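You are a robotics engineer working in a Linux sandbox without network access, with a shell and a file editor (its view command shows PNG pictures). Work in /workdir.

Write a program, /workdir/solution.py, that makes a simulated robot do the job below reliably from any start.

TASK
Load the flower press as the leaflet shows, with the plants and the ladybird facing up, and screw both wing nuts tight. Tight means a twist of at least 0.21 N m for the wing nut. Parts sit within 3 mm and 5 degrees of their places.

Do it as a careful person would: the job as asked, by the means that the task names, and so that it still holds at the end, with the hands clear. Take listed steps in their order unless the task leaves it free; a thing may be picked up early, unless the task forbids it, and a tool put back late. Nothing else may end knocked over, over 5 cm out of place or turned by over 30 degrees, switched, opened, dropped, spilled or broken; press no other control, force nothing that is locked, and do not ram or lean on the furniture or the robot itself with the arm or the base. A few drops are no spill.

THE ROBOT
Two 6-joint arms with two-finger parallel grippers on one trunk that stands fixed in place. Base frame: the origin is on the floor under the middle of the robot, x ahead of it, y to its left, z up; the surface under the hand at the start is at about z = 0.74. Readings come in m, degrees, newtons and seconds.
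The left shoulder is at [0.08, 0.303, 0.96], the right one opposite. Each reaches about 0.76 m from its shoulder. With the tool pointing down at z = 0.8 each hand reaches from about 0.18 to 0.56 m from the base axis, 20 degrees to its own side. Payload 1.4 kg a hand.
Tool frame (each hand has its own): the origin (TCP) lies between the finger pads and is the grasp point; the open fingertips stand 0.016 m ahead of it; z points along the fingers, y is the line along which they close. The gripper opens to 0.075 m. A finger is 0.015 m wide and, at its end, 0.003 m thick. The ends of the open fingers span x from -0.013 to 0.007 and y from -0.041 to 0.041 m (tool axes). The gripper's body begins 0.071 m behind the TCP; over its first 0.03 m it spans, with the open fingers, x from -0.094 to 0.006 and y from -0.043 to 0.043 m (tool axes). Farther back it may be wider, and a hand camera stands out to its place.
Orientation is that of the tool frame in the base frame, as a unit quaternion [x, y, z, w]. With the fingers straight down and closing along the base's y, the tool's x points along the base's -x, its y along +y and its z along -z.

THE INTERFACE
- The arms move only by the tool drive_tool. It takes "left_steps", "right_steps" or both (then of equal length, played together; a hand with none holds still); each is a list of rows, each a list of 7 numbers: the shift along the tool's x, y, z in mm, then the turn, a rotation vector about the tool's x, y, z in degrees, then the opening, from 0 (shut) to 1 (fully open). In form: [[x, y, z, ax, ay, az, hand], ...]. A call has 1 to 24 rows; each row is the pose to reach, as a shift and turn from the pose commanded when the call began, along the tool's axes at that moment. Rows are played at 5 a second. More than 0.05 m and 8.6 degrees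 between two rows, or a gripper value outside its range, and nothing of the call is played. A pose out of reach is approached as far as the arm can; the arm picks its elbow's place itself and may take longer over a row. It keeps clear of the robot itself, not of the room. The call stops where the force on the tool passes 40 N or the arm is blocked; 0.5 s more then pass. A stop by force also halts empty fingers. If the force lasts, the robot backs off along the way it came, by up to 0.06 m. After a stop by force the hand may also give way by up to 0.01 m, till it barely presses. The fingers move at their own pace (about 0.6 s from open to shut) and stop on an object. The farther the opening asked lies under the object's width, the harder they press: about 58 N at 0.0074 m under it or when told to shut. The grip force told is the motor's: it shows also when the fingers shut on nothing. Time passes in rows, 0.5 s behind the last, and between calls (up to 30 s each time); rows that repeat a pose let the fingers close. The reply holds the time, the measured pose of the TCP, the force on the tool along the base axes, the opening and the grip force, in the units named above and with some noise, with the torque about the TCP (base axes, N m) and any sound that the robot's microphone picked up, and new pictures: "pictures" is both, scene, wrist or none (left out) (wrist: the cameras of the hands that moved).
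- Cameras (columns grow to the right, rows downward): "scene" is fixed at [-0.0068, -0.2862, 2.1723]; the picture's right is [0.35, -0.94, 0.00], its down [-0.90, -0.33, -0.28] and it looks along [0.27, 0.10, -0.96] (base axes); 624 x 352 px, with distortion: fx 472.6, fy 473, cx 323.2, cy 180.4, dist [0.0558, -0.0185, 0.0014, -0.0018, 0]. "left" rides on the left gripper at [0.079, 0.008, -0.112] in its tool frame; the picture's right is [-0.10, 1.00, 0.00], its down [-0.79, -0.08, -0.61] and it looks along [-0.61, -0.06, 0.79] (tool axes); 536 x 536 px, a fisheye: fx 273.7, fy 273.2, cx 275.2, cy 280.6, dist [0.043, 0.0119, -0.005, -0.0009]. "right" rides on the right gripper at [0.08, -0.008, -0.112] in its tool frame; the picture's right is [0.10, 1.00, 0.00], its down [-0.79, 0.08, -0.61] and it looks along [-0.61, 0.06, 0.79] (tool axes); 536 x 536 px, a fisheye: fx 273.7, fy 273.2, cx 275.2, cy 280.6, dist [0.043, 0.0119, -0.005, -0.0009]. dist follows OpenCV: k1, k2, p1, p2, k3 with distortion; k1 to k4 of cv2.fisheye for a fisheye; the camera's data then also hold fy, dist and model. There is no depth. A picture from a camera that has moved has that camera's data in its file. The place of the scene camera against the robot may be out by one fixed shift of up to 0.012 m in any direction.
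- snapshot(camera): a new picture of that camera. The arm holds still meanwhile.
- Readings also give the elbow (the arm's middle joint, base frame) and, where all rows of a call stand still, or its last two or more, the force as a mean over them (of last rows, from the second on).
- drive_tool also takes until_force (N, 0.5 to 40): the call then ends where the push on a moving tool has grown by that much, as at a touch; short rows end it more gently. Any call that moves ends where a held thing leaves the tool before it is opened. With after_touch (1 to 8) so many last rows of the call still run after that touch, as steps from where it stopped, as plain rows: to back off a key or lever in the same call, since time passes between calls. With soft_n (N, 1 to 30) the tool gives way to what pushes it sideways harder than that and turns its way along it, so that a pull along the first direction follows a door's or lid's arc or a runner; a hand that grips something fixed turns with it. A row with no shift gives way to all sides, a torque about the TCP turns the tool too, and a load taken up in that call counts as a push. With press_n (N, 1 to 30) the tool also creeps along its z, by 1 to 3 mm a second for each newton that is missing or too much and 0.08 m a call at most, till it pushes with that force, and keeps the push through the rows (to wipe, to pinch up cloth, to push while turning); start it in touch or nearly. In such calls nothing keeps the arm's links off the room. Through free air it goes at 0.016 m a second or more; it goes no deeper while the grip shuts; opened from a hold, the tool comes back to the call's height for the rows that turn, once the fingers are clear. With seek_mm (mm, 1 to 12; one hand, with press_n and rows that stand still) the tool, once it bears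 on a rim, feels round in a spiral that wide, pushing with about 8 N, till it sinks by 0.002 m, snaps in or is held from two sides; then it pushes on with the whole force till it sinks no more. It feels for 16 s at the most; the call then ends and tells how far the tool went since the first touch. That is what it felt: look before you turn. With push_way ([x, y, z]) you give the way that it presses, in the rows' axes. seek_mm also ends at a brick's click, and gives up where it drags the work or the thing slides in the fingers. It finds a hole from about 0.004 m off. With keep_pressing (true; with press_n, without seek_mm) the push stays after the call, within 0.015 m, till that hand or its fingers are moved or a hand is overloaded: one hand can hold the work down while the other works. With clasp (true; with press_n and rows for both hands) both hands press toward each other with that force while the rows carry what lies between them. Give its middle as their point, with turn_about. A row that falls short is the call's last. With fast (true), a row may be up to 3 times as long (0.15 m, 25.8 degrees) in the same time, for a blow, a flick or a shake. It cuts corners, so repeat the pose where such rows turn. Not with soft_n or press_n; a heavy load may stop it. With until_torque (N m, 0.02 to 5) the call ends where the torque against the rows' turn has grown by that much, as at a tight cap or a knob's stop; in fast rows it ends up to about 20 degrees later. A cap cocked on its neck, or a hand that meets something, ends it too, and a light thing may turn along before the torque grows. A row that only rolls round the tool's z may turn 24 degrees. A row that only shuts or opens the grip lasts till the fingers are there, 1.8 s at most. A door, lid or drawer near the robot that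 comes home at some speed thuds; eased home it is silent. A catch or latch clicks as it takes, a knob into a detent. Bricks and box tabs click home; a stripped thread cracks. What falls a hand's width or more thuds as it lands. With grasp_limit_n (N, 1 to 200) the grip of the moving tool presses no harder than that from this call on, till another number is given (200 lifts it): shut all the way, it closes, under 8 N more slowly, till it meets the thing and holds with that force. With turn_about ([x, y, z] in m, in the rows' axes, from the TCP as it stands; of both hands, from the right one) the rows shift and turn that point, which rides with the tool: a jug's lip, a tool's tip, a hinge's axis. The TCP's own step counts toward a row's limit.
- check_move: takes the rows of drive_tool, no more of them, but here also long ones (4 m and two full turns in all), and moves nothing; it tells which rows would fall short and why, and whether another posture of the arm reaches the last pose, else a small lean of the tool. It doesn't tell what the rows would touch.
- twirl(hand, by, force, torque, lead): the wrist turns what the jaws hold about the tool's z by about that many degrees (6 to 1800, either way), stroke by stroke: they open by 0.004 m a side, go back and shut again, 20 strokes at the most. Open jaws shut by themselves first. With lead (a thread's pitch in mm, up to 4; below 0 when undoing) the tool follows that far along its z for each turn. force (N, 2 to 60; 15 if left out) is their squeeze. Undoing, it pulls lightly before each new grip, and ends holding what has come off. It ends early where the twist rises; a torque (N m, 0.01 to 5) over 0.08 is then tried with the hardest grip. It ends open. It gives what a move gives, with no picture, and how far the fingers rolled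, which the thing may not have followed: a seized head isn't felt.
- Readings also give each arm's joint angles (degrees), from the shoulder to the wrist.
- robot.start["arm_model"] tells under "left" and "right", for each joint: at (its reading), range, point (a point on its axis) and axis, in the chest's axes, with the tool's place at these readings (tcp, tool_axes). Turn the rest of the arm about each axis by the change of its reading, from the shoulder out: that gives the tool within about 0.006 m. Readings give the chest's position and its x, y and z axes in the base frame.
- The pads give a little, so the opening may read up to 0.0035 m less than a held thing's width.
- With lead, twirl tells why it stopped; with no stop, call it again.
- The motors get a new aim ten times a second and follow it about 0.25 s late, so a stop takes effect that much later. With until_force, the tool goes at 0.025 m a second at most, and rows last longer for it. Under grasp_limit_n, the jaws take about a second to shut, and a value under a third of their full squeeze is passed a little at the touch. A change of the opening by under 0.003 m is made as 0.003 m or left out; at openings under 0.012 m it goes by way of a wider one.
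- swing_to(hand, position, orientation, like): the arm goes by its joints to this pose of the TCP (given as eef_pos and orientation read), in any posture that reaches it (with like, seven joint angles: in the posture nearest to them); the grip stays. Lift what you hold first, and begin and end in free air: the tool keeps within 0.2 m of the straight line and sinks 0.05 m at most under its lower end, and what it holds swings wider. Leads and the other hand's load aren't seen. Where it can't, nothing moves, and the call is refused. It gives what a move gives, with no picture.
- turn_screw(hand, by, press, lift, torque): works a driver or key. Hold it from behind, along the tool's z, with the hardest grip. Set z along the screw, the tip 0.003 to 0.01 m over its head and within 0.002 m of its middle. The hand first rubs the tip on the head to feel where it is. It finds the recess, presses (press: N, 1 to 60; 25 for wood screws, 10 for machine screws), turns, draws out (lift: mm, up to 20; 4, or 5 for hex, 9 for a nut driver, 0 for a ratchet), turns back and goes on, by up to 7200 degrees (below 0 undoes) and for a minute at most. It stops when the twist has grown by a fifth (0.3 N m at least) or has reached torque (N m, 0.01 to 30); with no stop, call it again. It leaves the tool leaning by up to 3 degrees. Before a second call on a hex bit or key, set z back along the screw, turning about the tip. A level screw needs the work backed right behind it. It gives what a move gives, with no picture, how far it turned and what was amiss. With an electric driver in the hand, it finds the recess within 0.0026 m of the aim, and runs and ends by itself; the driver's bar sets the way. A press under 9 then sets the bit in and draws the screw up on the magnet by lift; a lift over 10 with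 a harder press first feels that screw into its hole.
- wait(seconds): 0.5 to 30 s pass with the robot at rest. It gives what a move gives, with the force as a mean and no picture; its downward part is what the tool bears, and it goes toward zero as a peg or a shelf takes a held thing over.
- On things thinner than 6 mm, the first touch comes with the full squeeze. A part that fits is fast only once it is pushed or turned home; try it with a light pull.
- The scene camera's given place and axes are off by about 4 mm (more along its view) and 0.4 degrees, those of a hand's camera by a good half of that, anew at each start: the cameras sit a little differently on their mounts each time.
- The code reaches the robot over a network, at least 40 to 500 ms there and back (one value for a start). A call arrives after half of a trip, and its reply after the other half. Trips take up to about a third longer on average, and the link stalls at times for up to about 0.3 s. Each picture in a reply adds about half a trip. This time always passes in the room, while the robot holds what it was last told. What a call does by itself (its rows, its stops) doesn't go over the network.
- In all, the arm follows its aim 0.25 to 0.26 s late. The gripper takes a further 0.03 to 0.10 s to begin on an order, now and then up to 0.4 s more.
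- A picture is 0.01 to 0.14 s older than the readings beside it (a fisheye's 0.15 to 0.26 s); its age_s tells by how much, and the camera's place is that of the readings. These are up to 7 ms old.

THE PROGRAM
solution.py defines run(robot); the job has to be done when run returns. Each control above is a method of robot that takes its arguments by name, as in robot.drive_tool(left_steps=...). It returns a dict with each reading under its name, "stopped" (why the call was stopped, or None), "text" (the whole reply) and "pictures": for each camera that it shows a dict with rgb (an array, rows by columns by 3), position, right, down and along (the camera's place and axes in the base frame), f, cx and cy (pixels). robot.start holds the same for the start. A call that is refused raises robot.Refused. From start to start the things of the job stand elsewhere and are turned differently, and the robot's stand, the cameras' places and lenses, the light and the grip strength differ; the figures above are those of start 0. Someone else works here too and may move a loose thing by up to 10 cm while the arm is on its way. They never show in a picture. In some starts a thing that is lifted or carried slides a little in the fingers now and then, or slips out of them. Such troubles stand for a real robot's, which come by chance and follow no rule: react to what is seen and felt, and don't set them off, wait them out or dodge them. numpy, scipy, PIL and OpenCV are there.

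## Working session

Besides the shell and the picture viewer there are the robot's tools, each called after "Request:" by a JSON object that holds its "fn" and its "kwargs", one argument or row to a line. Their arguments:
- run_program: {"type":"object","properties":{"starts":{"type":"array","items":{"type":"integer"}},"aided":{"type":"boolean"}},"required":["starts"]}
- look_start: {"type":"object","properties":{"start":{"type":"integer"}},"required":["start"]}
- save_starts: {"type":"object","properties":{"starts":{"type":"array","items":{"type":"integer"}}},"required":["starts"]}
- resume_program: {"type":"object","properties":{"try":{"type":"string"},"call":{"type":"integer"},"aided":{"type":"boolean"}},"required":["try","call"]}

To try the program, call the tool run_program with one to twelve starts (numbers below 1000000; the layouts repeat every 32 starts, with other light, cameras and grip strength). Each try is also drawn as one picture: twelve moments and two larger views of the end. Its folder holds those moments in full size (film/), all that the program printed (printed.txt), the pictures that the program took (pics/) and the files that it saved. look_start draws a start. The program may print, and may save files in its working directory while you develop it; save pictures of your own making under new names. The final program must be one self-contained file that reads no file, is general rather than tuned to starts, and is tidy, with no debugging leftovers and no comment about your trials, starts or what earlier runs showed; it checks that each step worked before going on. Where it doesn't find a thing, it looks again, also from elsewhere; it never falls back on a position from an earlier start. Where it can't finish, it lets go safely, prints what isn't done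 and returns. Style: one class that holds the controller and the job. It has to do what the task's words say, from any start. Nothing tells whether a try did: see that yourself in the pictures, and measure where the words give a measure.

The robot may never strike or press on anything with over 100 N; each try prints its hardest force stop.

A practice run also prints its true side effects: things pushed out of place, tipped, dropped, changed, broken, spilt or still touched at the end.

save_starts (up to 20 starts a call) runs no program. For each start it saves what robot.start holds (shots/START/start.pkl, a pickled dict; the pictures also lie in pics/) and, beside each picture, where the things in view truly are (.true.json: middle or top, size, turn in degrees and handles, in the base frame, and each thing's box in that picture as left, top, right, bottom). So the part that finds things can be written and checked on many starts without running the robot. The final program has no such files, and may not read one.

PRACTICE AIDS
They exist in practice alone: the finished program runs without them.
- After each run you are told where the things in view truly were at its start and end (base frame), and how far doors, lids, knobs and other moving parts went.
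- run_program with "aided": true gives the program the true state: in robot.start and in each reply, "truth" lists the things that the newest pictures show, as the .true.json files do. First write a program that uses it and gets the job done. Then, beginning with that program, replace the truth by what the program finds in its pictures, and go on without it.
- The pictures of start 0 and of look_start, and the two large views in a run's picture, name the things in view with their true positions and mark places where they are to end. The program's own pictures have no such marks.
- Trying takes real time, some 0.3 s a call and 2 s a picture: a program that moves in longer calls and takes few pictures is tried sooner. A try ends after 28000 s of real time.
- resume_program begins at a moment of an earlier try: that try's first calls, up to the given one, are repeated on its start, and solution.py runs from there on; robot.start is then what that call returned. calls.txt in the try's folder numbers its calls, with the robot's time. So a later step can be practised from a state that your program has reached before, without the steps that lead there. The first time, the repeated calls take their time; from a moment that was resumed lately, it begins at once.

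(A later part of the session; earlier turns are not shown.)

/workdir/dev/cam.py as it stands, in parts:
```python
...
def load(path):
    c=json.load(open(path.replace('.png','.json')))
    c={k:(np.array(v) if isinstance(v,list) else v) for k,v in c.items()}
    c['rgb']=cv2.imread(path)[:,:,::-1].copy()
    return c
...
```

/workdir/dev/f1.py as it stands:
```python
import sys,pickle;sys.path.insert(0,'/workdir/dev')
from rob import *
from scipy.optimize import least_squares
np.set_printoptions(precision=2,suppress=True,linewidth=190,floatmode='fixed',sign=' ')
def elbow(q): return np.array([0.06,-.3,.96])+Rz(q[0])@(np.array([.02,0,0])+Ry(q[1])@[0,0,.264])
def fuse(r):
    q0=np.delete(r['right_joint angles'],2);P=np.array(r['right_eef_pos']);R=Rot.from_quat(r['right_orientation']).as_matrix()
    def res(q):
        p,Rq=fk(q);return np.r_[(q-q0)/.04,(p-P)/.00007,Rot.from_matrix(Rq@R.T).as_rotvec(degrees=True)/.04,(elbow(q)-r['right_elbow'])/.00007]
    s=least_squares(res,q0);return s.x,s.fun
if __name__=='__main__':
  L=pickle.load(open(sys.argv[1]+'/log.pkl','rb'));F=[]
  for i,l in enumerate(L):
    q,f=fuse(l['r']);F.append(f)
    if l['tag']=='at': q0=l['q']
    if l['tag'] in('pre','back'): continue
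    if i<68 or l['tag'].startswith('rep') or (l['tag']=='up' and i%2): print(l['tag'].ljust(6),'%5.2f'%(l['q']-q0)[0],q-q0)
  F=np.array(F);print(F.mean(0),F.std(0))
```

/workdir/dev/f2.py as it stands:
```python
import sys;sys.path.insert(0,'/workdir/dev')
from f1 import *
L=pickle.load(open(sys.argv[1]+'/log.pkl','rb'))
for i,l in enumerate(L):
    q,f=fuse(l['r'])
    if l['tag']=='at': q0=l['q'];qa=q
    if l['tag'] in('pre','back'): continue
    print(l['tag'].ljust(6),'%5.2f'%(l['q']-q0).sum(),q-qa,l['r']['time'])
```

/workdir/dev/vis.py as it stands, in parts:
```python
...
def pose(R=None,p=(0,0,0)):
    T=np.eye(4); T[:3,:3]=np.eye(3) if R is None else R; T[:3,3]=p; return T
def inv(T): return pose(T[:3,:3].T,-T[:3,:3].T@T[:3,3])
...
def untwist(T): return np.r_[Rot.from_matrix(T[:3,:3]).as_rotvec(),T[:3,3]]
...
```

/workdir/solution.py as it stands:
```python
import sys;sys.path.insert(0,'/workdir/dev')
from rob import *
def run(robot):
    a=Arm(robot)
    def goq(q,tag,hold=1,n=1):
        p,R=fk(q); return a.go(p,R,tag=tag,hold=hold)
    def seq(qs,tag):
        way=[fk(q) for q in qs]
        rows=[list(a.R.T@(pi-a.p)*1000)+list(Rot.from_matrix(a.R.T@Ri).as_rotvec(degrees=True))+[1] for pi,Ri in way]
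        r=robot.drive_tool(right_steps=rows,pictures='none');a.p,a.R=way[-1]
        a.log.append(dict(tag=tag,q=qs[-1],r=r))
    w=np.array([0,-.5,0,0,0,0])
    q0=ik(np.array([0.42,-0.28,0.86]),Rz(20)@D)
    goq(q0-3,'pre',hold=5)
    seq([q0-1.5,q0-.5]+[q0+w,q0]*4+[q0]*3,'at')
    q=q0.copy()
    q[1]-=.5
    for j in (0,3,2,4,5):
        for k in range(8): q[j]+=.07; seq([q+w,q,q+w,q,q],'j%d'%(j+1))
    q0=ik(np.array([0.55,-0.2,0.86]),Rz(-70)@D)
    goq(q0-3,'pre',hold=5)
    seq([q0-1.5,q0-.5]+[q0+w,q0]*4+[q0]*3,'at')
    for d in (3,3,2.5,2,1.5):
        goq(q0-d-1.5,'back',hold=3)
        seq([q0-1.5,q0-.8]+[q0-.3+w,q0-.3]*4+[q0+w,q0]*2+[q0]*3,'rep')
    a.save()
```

Request:
{"fn": "run_program", "kwargs": {
  "starts": [0]
}}

```text
start 0: the program crashed; ended at 91 s after 46 calls; force stops 0; side effects: none; picture: runs/010_start0/film.png
truly, at the start (base frame, m): flower press base middle [0.423, -0.284, 0.762], turned 166.0 degrees; daisy blotter middle [0.424, -0.038, 0.753], turned -100.0 degrees; corrugated card middle [0.411, -0.466, 0.754], turned -79.0 degrees; fern blotter middle [0.5, -0.449, 0.753], turned -79.0 degrees; corrugated card middle [0.335, -0.022, 0.754], turned -100.0 degrees; ladybird board middle [0.512, -0.054, 0.756], turned -100.0 degrees; wing nut middle [0.588, -0.135, 0.747], turned -91.0 degrees; wing nut middle [0.302, -0.557, 0.747], turned -14.0 degrees; stubby screwdriver middle [0.283, 0.271, 0.792], turned 86.0 degrees; cross screw middle [0.283, 0.33, 0.752], turned 110.0 degrees; cross screw middle [0.283, 0.37, 0.752], turned 90.0 degrees; fittings stand middle [0.283, 0.379, 0.758], turned -90.0 degrees; name plate middle [0.283, 0.475, 0.762], turned -90.0 degrees; dinosaur stand middle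 [0.414, 0.42, 0.748], turned -90.0 degrees; orange rib middle [0.428, 0.185, 0.793], turned 0.0 degrees; tail spike piece middle [0.382, 0.185, 0.768], turned 0.0 degrees
truly, at the end (base frame, m): flower press base middle [0.423, -0.284, 0.762], turned 166.0 degrees; daisy blotter middle [0.424, -0.038, 0.753], turned -100.0 degrees; corrugated card middle [0.411, -0.466, 0.754], turned -79.0 degrees; fern blotter middle [0.5, -0.449, 0.753], turned -79.0 degrees; corrugated card middle [0.335, -0.022, 0.754], turned -100.0 degrees; ladybird board middle [0.512, -0.054, 0.756], turned -100.0 degrees; wing nut middle [0.588, -0.135, 0.747], turned -91.0 degrees; wing nut middle [0.302, -0.557, 0.747], turned -14.0 degrees; stubby screwdriver middle [0.283, 0.271, 0.792], turned 86.0 degrees; cross screw middle [0.283, 0.33, 0.752], turned 110.0 degrees; cross screw middle [0.283, 0.37, 0.752], turned 90.0 degrees; fittings stand middle [0.283, 0.379, 0.758], turned -90.0 degrees; name plate middle [0.283, 0.475, 0.762], turned -90.0 degrees; dinosaur stand middle [0.414, 0.42, 0.748], turned -90.0 degrees; orange rib middle [0.428, 0.185, 0.793], turned 0.0 degrees; tail spike piece middle [0.382, 0.185, 0.768], turned 0.0 degrees
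Traceback (most recent call last):
  File "solution.py", line 25, in run
    seq([q0-1.5,q0-.8]+[q0-.3+w,q0-.3]*4+[q0+w,q0]*2+[q0]*3,'rep')
    ~~~^^^^^^^^^^^^^^^^^^^^^^^^^^^^^^^^^^^^^^^^^^^^^^^^^^^^^^^^^^^
  File "solution.py", line 10, in seq
    r=robot.drive_tool(right_steps=rows,pictures='none');a.p,a.R=way[-1]
Refused: row 1 steps farther than a row can; nothing moved
```

```bash
cd /workdir; python dev/f2.py runs/010_start0
```

```text
Traceback (most recent call last):
  File "/workdir/dev/f2.py", line 3, in <module>
    L=pickle.load(open(sys.argv[1]+'/log.pkl','rb'))
                  ~~~~^^^^^^^^^^^^^^^^^^^^^^^^^^^^^
FileNotFoundError: [Errno 2] No such file or directory: 'runs/010_start0/log.pkl'
```

```bash
cd /workdir; sed -i 's/seq(\[q0-1.5,q0-.8\]/seq([q0-3,q0-1.5,q0-.8]/' solution.py
```

```text
(no output)
```

Request:
{"fn": "run_program", "kwargs": {
  "starts": [0]
}}

```text
start 0: the program ran to its end; ended at 121 s after 54 calls; force stops 0; side effects: none; picture: runs/011_start0/film.png
truly, at the start (base frame, m): flower press base middle [0.423, -0.284, 0.762], turned 166.0 degrees; daisy blotter middle [0.424, -0.038, 0.753], turned -100.0 degrees; corrugated card middle [0.411, -0.466, 0.754], turned -79.0 degrees; fern blotter middle [0.5, -0.449, 0.753], turned -79.0 degrees; corrugated card middle [0.335, -0.022, 0.754], turned -100.0 degrees; ladybird board middle [0.512, -0.054, 0.756], turned -100.0 degrees; wing nut middle [0.588, -0.135, 0.747], turned -91.0 degrees; wing nut middle [0.302, -0.557, 0.747], turned -14.0 degrees; stubby screwdriver middle [0.283, 0.271, 0.792], turned 86.0 degrees; cross screw middle [0.283, 0.33, 0.752], turned 110.0 degrees; cross screw middle [0.283, 0.37, 0.752], turned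 90.0 degrees; fittings stand middle [0.283, 0.379, 0.758], turned -90.0 degrees; name plate middle [0.283, 0.475, 0.762], turned -90.0 degrees; dinosaur stand middle [0.414, 0.42, 0.748], turned -90.0 degrees; orange rib middle [0.428, 0.185, 0.793], turned 0.0 degrees; tail spike piece middle [0.382, 0.185, 0.768], turned 0.0 degrees
truly, at the end (base frame, m): flower press base middle [0.423, -0.284, 0.762], turned 166.0 degrees; daisy blotter middle [0.424, -0.038, 0.753], turned -100.0 degrees; corrugated card middle [0.411, -0.466, 0.754], turned -79.0 degrees; fern blotter middle [0.5, -0.449, 0.753], turned -79.0 degrees; corrugated card middle [0.335, -0.022, 0.754], turned -100.0 degrees; ladybird board middle [0.512, -0.054, 0.756], turned -100.0 degrees; wing nut middle [0.588, -0.135, 0.747], turned -91.0 degrees; wing nut middle [0.302, -0.557, 0.747], turned -14.0 degrees; stubby screwdriver middle [0.283, 0.271, 0.792], turned 86.0 degrees; cross screw middle [0.283, 0.33, 0.752], turned 110.0 degrees; cross screw middle [0.283, 0.37, 0.752], turned 90.0 degrees; fittings stand middle [0.283, 0.379, 0.758], turned -90.0 degrees; name plate middle [0.283, 0.475, 0.762], turned -90.0 degrees; dinosaur stand middle [0.414, 0.42, 0.748], turned -90.0 degrees; drying rest middle [0.424, -0.038, 0.746], turned -100.0 degrees; orange rib middle [0.428, 0.185, 0.793], turned 0.0 degrees
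```

```bash
cd /workdir; python dev/f2.py runs/011_start0
```

```text
at      0.00 [ 0.00  0.00  0.00  0.00  0.00  0.00] 6.3
j1      2.30 [ 0.05  0.14  0.00  0.14 -0.14  0.05] 8.2
j1      2.30 [ 0.10  0.14  0.07  0.14 -0.10  0.08] 10.1
j1      2.30 [ 0.15  0.13  0.03  0.23 -0.13  0.10] 12.0
j1      2.30 [ 0.32 -0.01  0.21  0.19  0.03  0.15] 13.9
j1      2.30 [ 0.38 -0.00  0.21  0.16  0.01  0.24] 15.7
j1      2.30 [ 0.42 -0.01  0.21  0.17 -0.02  0.32] 17.6
j1      2.30 [ 0.45 -0.01  0.22  0.17 -0.02  0.33] 19.4
j1      2.30 [ 0.50 -0.02  0.23  0.15 -0.04  0.31] 21.2
j4      2.30 [ 0.50 -0.02  0.23  0.15 -0.04  0.31] 23.1
j4      2.30 [ 0.54  0.00  0.35  0.20 -0.06  0.33] 25.0
j4      2.30 [ 0.52  0.00  0.34  0.31 -0.09  0.32] 26.8
j4      2.30 [ 0.52 -0.01  0.33  0.47 -0.09  0.32] 28.6
j4      2.30 [ 0.51 -0.01  0.34  0.48 -0.08  0.31] 30.5
j4      2.30 [ 0.51 -0.01  0.34  0.48 -0.08  0.31] 32.4
j4      2.30 [ 0.51 -0.01  0.34  0.48 -0.08  0.31] 34.2
j4      2.30 [ 0.53 -0.01  0.50  0.44 -0.09  0.32] 36.0
j3      2.30 [ 0.53 -0.01  0.50  0.44 -0.09  0.32] 37.9
j3      2.30 [ 0.52 -0.01  0.50  0.47 -0.08  0.32] 39.7
j3      2.30 [ 0.53 -0.01  0.45  0.74 -0.07  0.32] 41.5
j3      2.30 [ 0.53 -0.02  0.49  0.82 -0.07  0.32] 43.4
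j3      2.30 [ 0.53 -0.02  0.48  0.82 -0.07  0.33] 45.2
j3      2.30 [ 0.54 -0.02  0.61  0.78 -0.08  0.33] 47.0
j3      2.30 [ 0.53 -0.01  0.60  0.81 -0.13  0.33] 48.9
j3      2.30 [ 0.53 -0.03  0.88  0.77 -0.06  0.32] 50.7
j5      2.30 [ 0.53 -0.02  0.86  0.79 -0.06  0.32] 52.6
j5      2.30 [ 0.52 -0.01  0.84  0.87 -0.05  0.32] 54.4
j5      2.30 [ 0.52 -0.01  0.84  0.87 -0.05  0.32] 56.3
j5      2.30 [ 0.52 -0.01  0.84  0.87 -0.05  0.32] 58.2
j5      2.30 [ 0.52 -0.01  0.84  0.87 -0.05  0.32] 60.0
j5      2.30 [ 0.52 -0.01  0.84  0.87 -0.05  0.32] 61.9
j5      2.30 [ 0.52 -0.01  0.85  0.88 -0.05  0.32] 63.7
j5      2.30 [ 0.48 -0.01  0.84  0.88 -0.04  0.29] 65.7
j6      2.30 [ 0.52 -0.01  0.84  0.84  0.48  0.32] 67.5
j6      2.30 [ 0.54 -0.01  0.86  0.81  0.52  0.33] 69.3
j6      2.30 [ 0.55 -0.02  0.87  0.82  0.52  0.38] 71.2
j6      2.30 [ 0.55 -0.02  0.87  0.82  0.52  0.38] 73.0
j6      2.30 [ 0.55 -0.00  0.84  0.83  0.52  0.38] 74.8
j6      2.30 [ 0.55 -0.02  0.87  0.82  0.52  0.38] 76.7
j6      2.30 [ 0.55 -0.02  0.87  0.82  0.52  0.38] 78.5
j6      2.30 [ 0.55 -0.02  0.87  0.82  0.52  0.38] 80.3
at      0.00 [ 0.00  0.00  0.00  0.00  0.00  0.00] 88.2
rep     0.00 [-0.00 -0.09 -0.02 -0.11  0.05 -0.04] 94.8
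rep     0.00 [-0.19  0.16 -0.58  0.23 -0.15 -0.19] 101.2
rep     0.00 [-0.01  0.39  0.08  0.02  0.05  0.13] 107.7
rep     0.00 [-0.03  0.06 -0.74  0.34  0.13 -0.15] 114.2
rep     0.00 [-0.05  0.05 -0.50 -0.23 -0.00 -0.06] 120.5
```

```bash
cd /workdir; (timeout 500 python dev/cal2.py | grep -A1 -E "off\+grav\+back|all"); python - <<'E'
import pickle,numpy as np,sys
sys.path.insert(0,'dev')
from vis import *
np.set_printoptions(precision=4,suppress=True,linewidth=170)
Ms=[]
for s in range(32):
    st=pickle.load(open(f'shots/{s}/start.pkl','rb'))
    c=st['pictures']['right'];am=st['arm_model']['right']
    cam=pose(np.array([c['right'],c['down'],c['along']]).T,c['position'])
    tool=pose(Rot.from_quat(st['right_orientation']).as_matrix(),st['right_eef_pos'])
    Ms.append(inv(tool)@cam)
M=np.mean(Ms,0);print(M);U,_,Vt=np.linalg.svd(M[:3,:3]);M[:3,:3]=U@Vt;print(Rot.from_matrix(M[:3,:3]).as_rotvec())
print(np.std([untwist(inv(M)@m)*[57.3,57.3,57.3,1e3,1e3,1e3] for m in Ms],0))
print({k:v for k,v in c.items() if k!='rgb'})
print(set((pickle.load(open(f'shots/{s}/start.pkl','rb'))['pictures']['right']['f'],pickle.load(open(f'shots/{s}/start.pkl','rb'))['pictures']['right']['cx']) for s in range(32)))
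E
```

```text
0 off+grav+back cost 109 base resid rms [0.8  0.58 0.16 0.59 0.51 0.85]
    off [-0.22 -4.28  2.38 -3.12 -1.35 -3.16] grav [-0.    0.25  0.07  0.35  2.19 -0.  ] back [-0.16 -0.05 -0.03 -0.03 -0.11 -0.02] gain [-0.  0.  0.  0.  0. -0.] mount [-0.27 -0.1   0.1  -1.55  0.22  2.8 ]
--
0 all cost 66 base resid rms [0.84 0.57 0.2  0.56 0.43 1.01]
    off [-0.34 -1.67  2.92 -3.54 -1.51 -3.  ] grav [-0.   -0.1   0.07  0.26 -0.82 -0.  ] back [-0.17 -0.04 -0.02 -0.03 -0.11 -0.04] gain [ 0.69  1.62 -0.59 -0.4  -1.1   0.  ] mount [-0.25 -0.11 -0.1  -1.27  0.51  1.85]
[[ 0.0973 -0.7871 -0.6092  0.08  ]
 [ 0.9953  0.077   0.0594 -0.007 ]
 [ 0.0001 -0.6121  0.7908 -0.1117]
 [ 0.      0.      0.      1.    ]]
[-0.5334 -0.4839  1.4156]
[0.0611 0.0617 0.0725 0.2132 0.1955 0.1751]
{'position': array([ 0.1186, -0.6251,  1.0714]), 'right': array([-0.0869,  0.9961, -0.0165]), 'down': array([0.7885, 0.0789, 0.61  ]), 'along': array([ 0.6089,  0.04  , -0.7922]), 'f': 273.7, 'cx': 275.2, 'cy': 280.6, 'fy': 273.2, 'dist': array([ 0.043 ,  0.0119, -0.005 , -0.0009]), 'model': 'fisheye', 'age_s': 0.211}
{(273.7, 275.2)}
```

```bash
mkdir -p /workdir/src; cd /workdir/src; cat > a_geometry.py <<'E'
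"""Loads the flower press with the right hand and screws its two wing nuts tight.

The hand's camera finds every part. Its pictures also calibrate the arm, whose readings are
several degrees off, and every step is checked in a new picture before the next one begins.
Lengths are in metres, angles in degrees, poses are 4 x 4 matrices in the base frame.
"""
import itertools
from types import SimpleNamespace

import cv2
import numpy as np
from scipy.spatial.transform import Rotation

# The parts. A slab's frame lies in the middle of its underside, with x through both holes.
TABLE = 0.74
LENGTH, WIDTH = 0.165, 0.054
HOLE_X, HOLE_RADIUS = 0.068, 0.00375
BOLT_RADIUS, BOLT_TOP = 0.003, 0.045
REST_HEIGHT = 0.012
THICKNESS = {"base": 0.012, "daisy": 0.003, "fern": 0.003, "card": 0.004, "ladybird": 0.009}
LEAFLET = ("daisy", "card", "fern", "card", "ladybird")
# Colours as (log R/G, log B/G) against the grey table.
COLOUR = {"base": (0.29, -0.354), "daisy": (-0.18, 0.14), "fern": (0.285, 0.04),
          "card": (0.215, -0.245), "ladybird": (0.158, -0.295)}

# The right arm.
ARM_FOOT = np.array([0.06, -0.3, 0.96])
WRIST_TO_TCP = np.array([0.044, 0.0, 0.1663])
JOINT_LOW = np.array([-148.0, -88.0, 20.0, -88.0, 2.0, -118.0])
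JOINT_HIGH = np.array([173.0, 118.0, 175.0, 88.0, 178.0, 118.0])
FLANGE = np.array([[0.0, 0, 1], [0, 1, 0], [-1, 0, 0]])
DOWN = np.diag([-1.0, 1, -1])
FULL_OPENING = 0.075
FINGERTIP = 0.016


# ---------------------------------------------------------------- poses and kinematics

def rot(axis, angle):
    c, s = np.cos(np.radians(angle)), np.sin(np.radians(angle))
    if axis == "x":
        return np.array([[1, 0, 0], [0, c, -s], [0, s, c]])
    if axis == "y":
        return np.array([[c, 0, s], [0, 1, 0], [-s, 0, c]])
    return np.array([[c, -s, 0], [s, c, 0], [0, 0, 1]])


def pose(rotation=None, position=(0, 0, 0)):
    T = np.eye(4)
    if rotation is not None:
        T[:3, :3] = rotation
    T[:3, 3] = position
    return T


def shift(x=0.0, y=0.0, z=0.0):
    return pose(None, (x, y, z))


def inverse(T):
    return pose(T[:3, :3].T, -T[:3, :3].T @ T[:3, 3])


def transform(T, points):
    return np.asarray(points) @ T[:3, :3].T + T[:3, 3]


def twist(x):
    """The pose for a rotation vector in radians followed by a shift."""
    return pose(cv2.Rodrigues(np.array(x[:3], float))[0], x[3:])


def untwist(T):
    return np.r_[Rotation.from_matrix(T[:3, :3]).as_rotvec(), T[:3, 3]]


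def heading(T):
    return np.degrees(np.arctan2(T[1, 0], T[0, 0]))


def tilt(T):
    return np.degrees(np.arccos(np.clip(T[2, 2], -1, 1)))


def wrap(angle, period=360.0):
    return (angle + period / 2) % period - period / 2


def arm_points(q):
    """Shoulder, elbow, forearm end and wrist centre, and the tool's pose, at joint angles q."""
    plane = rot("z", q[0])
    forearm = q[1] + q[2] - 90
    shoulder = ARM_FOOT + plane @ [0.02, 0, 0]
    elbow = shoulder + plane @ rot("y", q[1]) @ [0, 0, 0.264]
    end = elbow + plane @ rot("y", forearm) @ [0.245, 0, 0.06]
    last = plane @ rot("y", forearm + q[3])
    wrist = end + 0.074 * last[:, 0]
    R = last @ rot("z", 90 - q[4]) @ rot("x", q[5]) @ FLANGE
    return (shoulder, elbow, end, wrist), pose(R, wrist + R @ WRIST_TO_TCP)


def forward(q):
    return arm_points(q)[1]


def backward(T):
    """The joint angles of a tool pose, or None where it is too far away."""
    w = T[:3, 3] - T[:3, :3] @ WRIST_TO_TCP - ARM_FOOT
    q1 = np.degrees(np.arctan2(w[1], w[0]))
    M = rot("z", -q1) @ T[:3, :3] @ FLANGE.T
    pitch = np.degrees(np.arctan2(-M[2, 0], M[0, 0]))
    lean = np.degrees(np.arcsin(np.clip(M[1, 0], -1, 1)))
    N = rot("z", -lean) @ rot("y", -pitch) @ M
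    r = np.hypot(w[0], w[1]) - 0.02 - 0.074 * np.cos(np.radians(pitch))
    z = w[2] + 0.074 * np.sin(np.radians(pitch))
    upper, lower = 0.264, np.hypot(0.245, 0.06)
    cosine = (r * r + z * z - upper ** 2 - lower ** 2) / (2 * upper * lower)
    if abs(cosine) > 1:
        return None
    bend = np.arccos(cosine)
    q2 = np.degrees(np.arctan2(r, z) - np.arctan2(lower * np.sin(bend), upper + lower * cosine))
    q3 = np.degrees(bend + np.arctan2(0.06, 0.245))
    q6 = np.degrees(np.arctan2(N[2, 1], N[1, 1]))
    return np.array([q1, q2, q3, pitch - (q2 + q3 - 90), 90 - lean, q6])


def joint_margin(q):
    return -99.0 if q is None else min((q - JOINT_LOW).min(), (JOINT_HIGH - q).min())


def gravity_torques(q):
    """Roughly what the arm's weight puts on each joint, in N m."""
    (shoulder, elbow, end, wrist), T = arm_points(q)
    side = rot("z", q[0])[:, 1]
    lean_axis = np.cross(side, wrist - end) / 0.074
    masses = ((1.0, (shoulder + elbow) / 2), (1.0, (elbow + end) / 2),
              (0.45, 0.3 * end + 0.7 * wrist), (1.0, wrist + 0.048 * T[:3, 2]))
    torques = np.zeros(6)
    for j, (point, axis) in enumerate(((shoulder, side), (elbow, side), (end, side), (wrist, lean_axis))):
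        lever = sum(mass * (centre - point) for mass, centre in masses[j:])
        torques[j + 1] = 9.81 * (lever[0] * axis[1] - lever[1] * axis[0])
    return torques


def jacobian(function, x, step, columns=None):
    """A function's value and its numerical derivative."""
    value = function(x)
    J = np.zeros((len(value), len(x)))
    for k in range(len(x)) if columns is None else columns:
        moved = x.copy()
        moved[k] += step
        J[:, k] = (function(moved) - value) / step
    return value, J


def read_tool(reply):
    return pose(Rotation.from_quat(reply["right_orientation"]).as_matrix(), reply["right_eef_pos"])


def read_joints(reply):
    """The joint angles that agree best with all the rounded readings of a reply."""
    told, tool = np.delete(reply["right_joint angles"], 2), read_tool(reply)

    def misfit(q):
        points, T = arm_points(q)
        error = untwist(inverse(tool) @ T)
        return np.r_[(q - told) / 0.04, error[:3] / 7e-4, error[3:] / 7e-5,
                     (points[1] - reply["right_elbow"]) / 2e-4]

    error, J = jacobian(misfit, told, 1e-3)
    return told - np.linalg.lstsq(J, error, rcond=None)[0]


E
cat > b_vision.py <<'E'
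# ---------------------------------------------------------------- pictures

def project(view, points):
    """The pixels of points given in the fisheye camera's frame."""
    radius = np.hypot(points[..., 0], points[..., 1])
    angle = np.arctan2(radius, points[..., 2])
    a2, k = angle * angle, view.dist
    scale = angle * (1 + a2 * (k[0] + a2 * (k[1] + a2 * (k[2] + a2 * k[3])))) / np.maximum(radius, 1e-12)
    return points[..., :2] * scale[..., None] * view.focal + view.centre


def sample(image, pixels, mode=cv2.INTER_LINEAR, border=0):
    pixels = np.asarray(pixels, np.float32)
    grid = pixels.reshape(-1, pixels.shape[-2], 2)
    values = cv2.remap(image, grid[..., 0], grid[..., 1], mode,
                       borderMode=cv2.BORDER_CONSTANT, borderValue=border)
    return values.reshape(pixels.shape[:-1] + image.shape[2:])


def is_hidden(view, pixels):
    return sample(view.hidden, pixels, cv2.INTER_NEAREST, 1) > 0


def hide(view, corners, margin):
    """Marks the pixels of a convex body, given by its corners in the camera's frame, as hidden."""
    share = np.linspace(0, 1, 9)[:, None, None, None]
    points = corners[None, :, None] * share + corners[None, None, :] * (1 - share)
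    outline = cv2.convexHull(np.round(project(view, points.reshape(-1, 3))).astype(np.int32))
    cv2.fillConvexPoly(view.hidden, outline, 1)
    cv2.polylines(view.hidden, [outline], True, 1, 2 * margin + 1)


def make_view(picture, mount, opening):
    """A picture with its colours and with the pixels that the hand itself covers."""
    rgb = np.asarray(picture["rgb"], np.float32)
    smooth = np.log(cv2.GaussianBlur(rgb, (0, 0), 1.0) + 6)
    view = SimpleNamespace(
        focal=np.array([picture["f"], picture["fy"]]), centre=np.array([picture["cx"], picture["cy"]]),
        dist=np.array(picture["dist"]), image=cv2.GaussianBlur(rgb, (0, 0), 0.6),
        colour=np.ascontiguousarray(smooth[..., ::2] - smooth[..., 1:2]))
    rows, columns = np.mgrid[:rgb.shape[0], :rgb.shape[1]]
    across, down = (columns - view.centre[0]) / view.focal[0], (rows - view.centre[1]) / view.focal[1]
    view.hidden = ((np.hypot(across, down) > 1.067) | ((down > 0.32) & (abs(across) < 0.62))).astype(np.uint8)
    finger = np.array([(0.001, 0, 0.016), (-0.008, 0, 0.016), (0.001, 0.004, 0.016), (0.006, 0, -0.005),
                       (-0.085, 0, -0.066), (0.006, 0, -0.066), (0.006, 0.028, -0.066),
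                       (0.006, 0.022, -0.045), (0.006, 0.008, -0.01)]) + [0, opening / 2, 0]
    for side in (-1, 1):
        hide(view, transform(inverse(mount), finger * [1, side, 1]), 5)
    return view


def plan_view(view, height, centre, size, pitch):
    """The picture laid out on a level plane: grid points, their pixels, and which are seen."""
    xs, ys = (c + np.arange(-s / 2, s / 2, pitch) for c, s in zip(centre, size))
    points = np.dstack([*np.meshgrid(xs, ys), np.full((len(ys), len(xs)), height)])
    pixels = project(view, transform(inverse(view.camera), points))
    rays = points - view.camera[:3, 3]
    steep = np.hypot(rays[..., 0], rays[..., 1]) < -2.2 * rays[..., 2]
    return points, pixels, steep & ~is_hidden(view, pixels)


def table_grey(view, fallback):
    """The table's colour in this picture: the commonest colour that is nearly grey."""
    _, pixels, seen = plan_view(view, TABLE, (0.5, -0.3), (0.5, 0.7), 0.005)
    colours = sample(view.colour, pixels)[seen]
    grey = np.array(fallback, float)
    for reach in (0.16, 0.1, 0.06):
        near = np.linalg.norm(colours - grey, axis=1) < reach
        if near.sum() < 100:
            break
        grey = np.median(colours[near], axis=0)
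    return grey


def slab_candidates(view):
    """Rough poses of slab-sized coloured rectangles, each with its colour."""
    pitch = 0.003
    points, pixels, seen = plan_view(view, TABLE + 0.014, (0.48, -0.29), (0.72, 0.96), pitch)
    colours = sample(view.colour, pixels) - view.grey
    coloured = (np.linalg.norm(colours, axis=2) > 0.12).astype(np.float32)
    coloured = cv2.morphologyEx(coloured, cv2.MORPH_CLOSE, np.ones((3, 3), np.uint8))
    signed = ((2 * coloured - 1) * seen).astype(np.float32)
    xs, ys = np.meshgrid(*[np.arange(-35, 36) * pitch] * 2)
    angles = np.arange(0, 180, 5)
    scores = []
    for angle in angles:
        c, s = np.cos(np.radians(angle)), np.sin(np.radians(angle))
        outside = np.maximum(abs(c * xs + s * ys) - LENGTH / 2, abs(c * ys - s * xs) - WIDTH / 2)
        inner, rim = outside < -0.003, (outside > 0.005) & (outside < 0.016)
        kernel = (inner / inner.sum() - rim / rim.sum()) / 2
        scores.append(cv2.filter2D(signed, -1, kernel.astype(np.float32), borderType=cv2.BORDER_CONSTANT))
    best, which = np.max(scores, axis=0), np.argmax(scores, axis=0)
    found = []
    while best.max() > 0.5 and len(found) < 8:
        at = np.unravel_index(best.argmax(), best.shape)
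        T = pose(rot("z", angles[which[at]]), (*points[at][:2], TABLE))
        local = abs(transform(inverse(T), points))
        inner = (local[..., 0] < LENGTH / 2 - 0.008) & (local[..., 1] < WIDTH / 2 - 0.005) & seen
        best[(local[..., 0] < 0.13) & (local[..., 1] < 0.045)] = 0
        if inner.sum() > 100:
            found.append((T, main_colour(colours[inner])))
    return found


def main_colour(colours):
    centre = np.median(colours, axis=0)
    for _ in range(2):
        distance = np.linalg.norm(colours - centre, axis=1)
        centre = np.median(colours[distance <= np.median(distance)], axis=0)
    return centre


def straight_edge(a, b, outward, count, sigma):
    a, b = np.array(a, float), np.array(b, float)
    share = (np.arange(count)[:, None] + 0.5) / count
    along = (b - a) / np.linalg.norm(b - a)
    return np.c_[a + share * (b - a), np.tile([*along, *outward, sigma], (count, 1))]


def round_edge(centre, radius, angles, sigma):
    c, s, zero = np.cos(angles), np.sin(angles), 0 * angles
    return np.c_[centre + radius * np.c_[c, s, zero], -s, c, zero, c, s, zero, zero + sigma]


def slab_outline(eye, bottom, top, fine, focal):
    """Edge points of a slab as seen from eye: rows of point, tangent, outward normal, pixel sigma."""
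    corners = np.array([[1, -1], [1, 1], [-1, 1], [-1, -1]]) * [LENGTH / 2, WIDTH / 2]
    edges = []
    for a, b in zip(corners, np.roll(corners, -1, axis=0)):
        length = np.linalg.norm(b - a)
        along = (b - a) / length
        outward = np.array([along[1], -along[0], 0])
        facing = (eye[:2] - a) @ outward[:2]
        side_pixels = (focal * facing * (top - bottom) / np.hypot(facing, eye[2] - top)
                       / np.linalg.norm(eye - [*(a + b) / 2, top]))
        if facing <= 0:
            levels = [(top, 0.3)]
        elif not fine:
            levels = [(bottom, 0.5)]
        elif side_pixels < 3.5:
            levels = [((bottom + top) / 2, 0.3 + side_pixels)]
        else:
            levels = [(bottom, 0.6), (top, 0.45)]
        for z, sigma in levels:
            edges.append(straight_edge([*(a + 0.002 * along), z], [*(b - 0.002 * along), z],
                                       outward, int(length / 0.004), sigma))
    return edges


def hole_outlines(top):
    return [round_edge((x, 0, top), HOLE_RADIUS, np.arange(14) * np.pi / 7, 0.25) for x in (-HOLE_X, HOLE_X)]


def bolt_outline(eye, x, bottom):
    toward = eye[:2] - [x, 0]
    bearing, distance = np.arctan2(toward[1], toward[0]), np.linalg.norm(toward)
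    top = BOLT_TOP - 0.0008
    count = int(min(8, distance * (top - bottom) / (eye[2] - bottom) / 0.0015))
    if count < 1 or distance < 2 * BOLT_RADIUS:
        return [round_edge((x, 0, top), BOLT_RADIUS, np.arange(12) * np.pi / 6, 0.3)]
    edges = [round_edge((x, 0, top), BOLT_RADIUS, bearing + np.pi + np.linspace(-1.3, 1.3, 7), 0.3)]
    for side in (-1, 1):
        angle = bearing + side * np.arccos(BOLT_RADIUS / distance)
        outward = np.array([np.cos(angle), np.sin(angle), 0])
        foot = [x, 0, 0] + BOLT_RADIUS * outward
        edges.append(straight_edge(foot + [0, 0, bottom + 0.002], foot + [0, 0, top], outward, count, 0.3))
    return edges


def find_edges(view, T, edges, reach, likeness):
    """Looks across each model edge for the nearest strong edge: its pixel, normal and weight."""
    points = transform(T, edges[:, :3])
    pixels = project(view, points)
    along = project(view, transform(T, edges[:, :3] + 1e-4 * edges[:, 3:6])) - pixels
    along /= np.linalg.norm(along, axis=1, keepdims=True) + 1e-12
    normal = along[:, ::-1] * [-1, 1]
    outward = project(view, transform(T, edges[:, :3] + 1e-4 * edges[:, 6:9])) - pixels
    normal *= np.where((outward * normal).sum(1) < 0, -1, 1)[:, None]
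    step = 0.25 if likeness is None else 0.5
    offsets = np.arange(-reach, reach + 0.01, step)
    probes = pixels[:, None] + offsets[None, :, None] * normal[:, None]
    if likeness is None:
        change = sum(side * sample(view.image, probes + (0.6 * side * normal + k * along)[:, None], cv2.INTER_CUBIC)
                     for side in (-1, 1) for k in (-0.5, 0.5)) / 2
        light = change.mean(2, keepdims=True)
        strength = np.linalg.norm(0.5 * light + 2 * (change - light), axis=2)
    else:
        strength = 20 * sum(-np.sign(k) * sample(likeness, probes + (k * normal)[:, None])
                            for k in (-2.5, -1, 1, 2.5))
    hidden = is_hidden(view, probes)
    peak = np.zeros(strength.shape, bool)
    peak[:, 1:-1] = (strength[:, 1:-1] >= strength[:, :-2]) & (strength[:, 1:-1] > strength[:, 2:])
    merit = np.where(peak & ~hidden, strength, 0) * np.exp(-0.5 * (offsets / (0.8 * reach)) ** 2)
    rows, k = np.arange(len(edges)), np.clip(merit.argmax(1), 1, len(offsets) - 2)
    before, at, after = strength[rows, k - 1], strength[rows, k], strength[rows, k + 1]
    offset = offsets[k] + step * np.clip((before - after) / np.minimum(2 * (before - 2 * at + after), -1e-6), -0.5, 0.5)
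    seen = ~hidden[:, len(offsets) // 2] & (points[:, 2] > 0)
    weight = np.where(seen & (merit[rows, k] > 0), at * at / (at * at + 36), 0)
    return pixels + offset[:, None] * normal, normal, weight, seen


def fit_edges(view, prior, doubt, model, likeness, reaches):
    """Fits a body's pose in the camera's frame to its edges, first by colour, then finely.

    doubt is the covariance of the prior pose, model gives the edges as seen from an eye.
    """
    T, trust = prior.copy(), np.linalg.inv(doubt)
    for reach, fine in [(reach, False) for reach in reaches] + [(2.5, True), (2, True), (1.5, True)]:
        edges = np.concatenate(model(inverse(T)[:3, 3], fine))
        found, normal, weight, seen = find_edges(view, T, edges, reach, None if fine else likeness)
        sigma = edges[:, 9] if fine else np.ones(len(edges))
        for scale in (3, 3, 1.5, 1.5, 1.5):
            points = transform(T, edges[:, :3])
            pixels = project(view, points)
            slope = np.stack([((project(view, points + 1e-5 * axis) - pixels) * normal).sum(1) / 1e-5
                              for axis in T[:3, :3].T], axis=1)
            J = np.c_[np.cross(edges[:, :3], slope), slope]
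            error = ((found - pixels) * normal).sum(1)
            width = scale * (sigma if fine else max(0.7, reach / 5))
            weighted = J.T * (weight / (1 + (error / width) ** 2) / (2 * sigma) ** 2)
            information = weighted @ J
            T = T @ twist(np.linalg.solve(information + trust, weighted @ error - trust @ untwist(inverse(prior) @ T)))
    good = (weight > 0.3) & (abs(error) < np.maximum(0.7, sigma))
    return SimpleNamespace(pose=T, information=information, edges=edges, good=good, seen=seen,
                           score=good.sum() / max(seen.sum(), 1))


def face_colour(view, T, height):
    """The main colour of a slab's top, or None where too little of it shows."""
    xs, ys = np.meshgrid(np.linspace(-0.075, 0.075, 31), np.linspace(-0.022, 0.022, 9))
    points = transform(T, np.dstack([xs, ys, np.full(xs.shape, height)]))
    pixels = project(view, points)
    seen = ~is_hidden(view, pixels) & (points[..., 2] > 0)
    return main_colour(sample(view.colour, pixels)[seen] - view.grey) if seen.sum() > 40 else None


def colour_likeness(view, colour):
    distance = ((view.colour - view.grey - colour) ** 2).sum(2) / (0.45 ** 2 * (colour @ colour))
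    return np.exp(-0.5 * distance).astype(np.float32)


def pose_doubt(turn, move):
    return np.diag(np.r_[np.radians(turn) * np.ones(3), move * np.ones(3)] ** 2)


E
```

```text
(no output)
```

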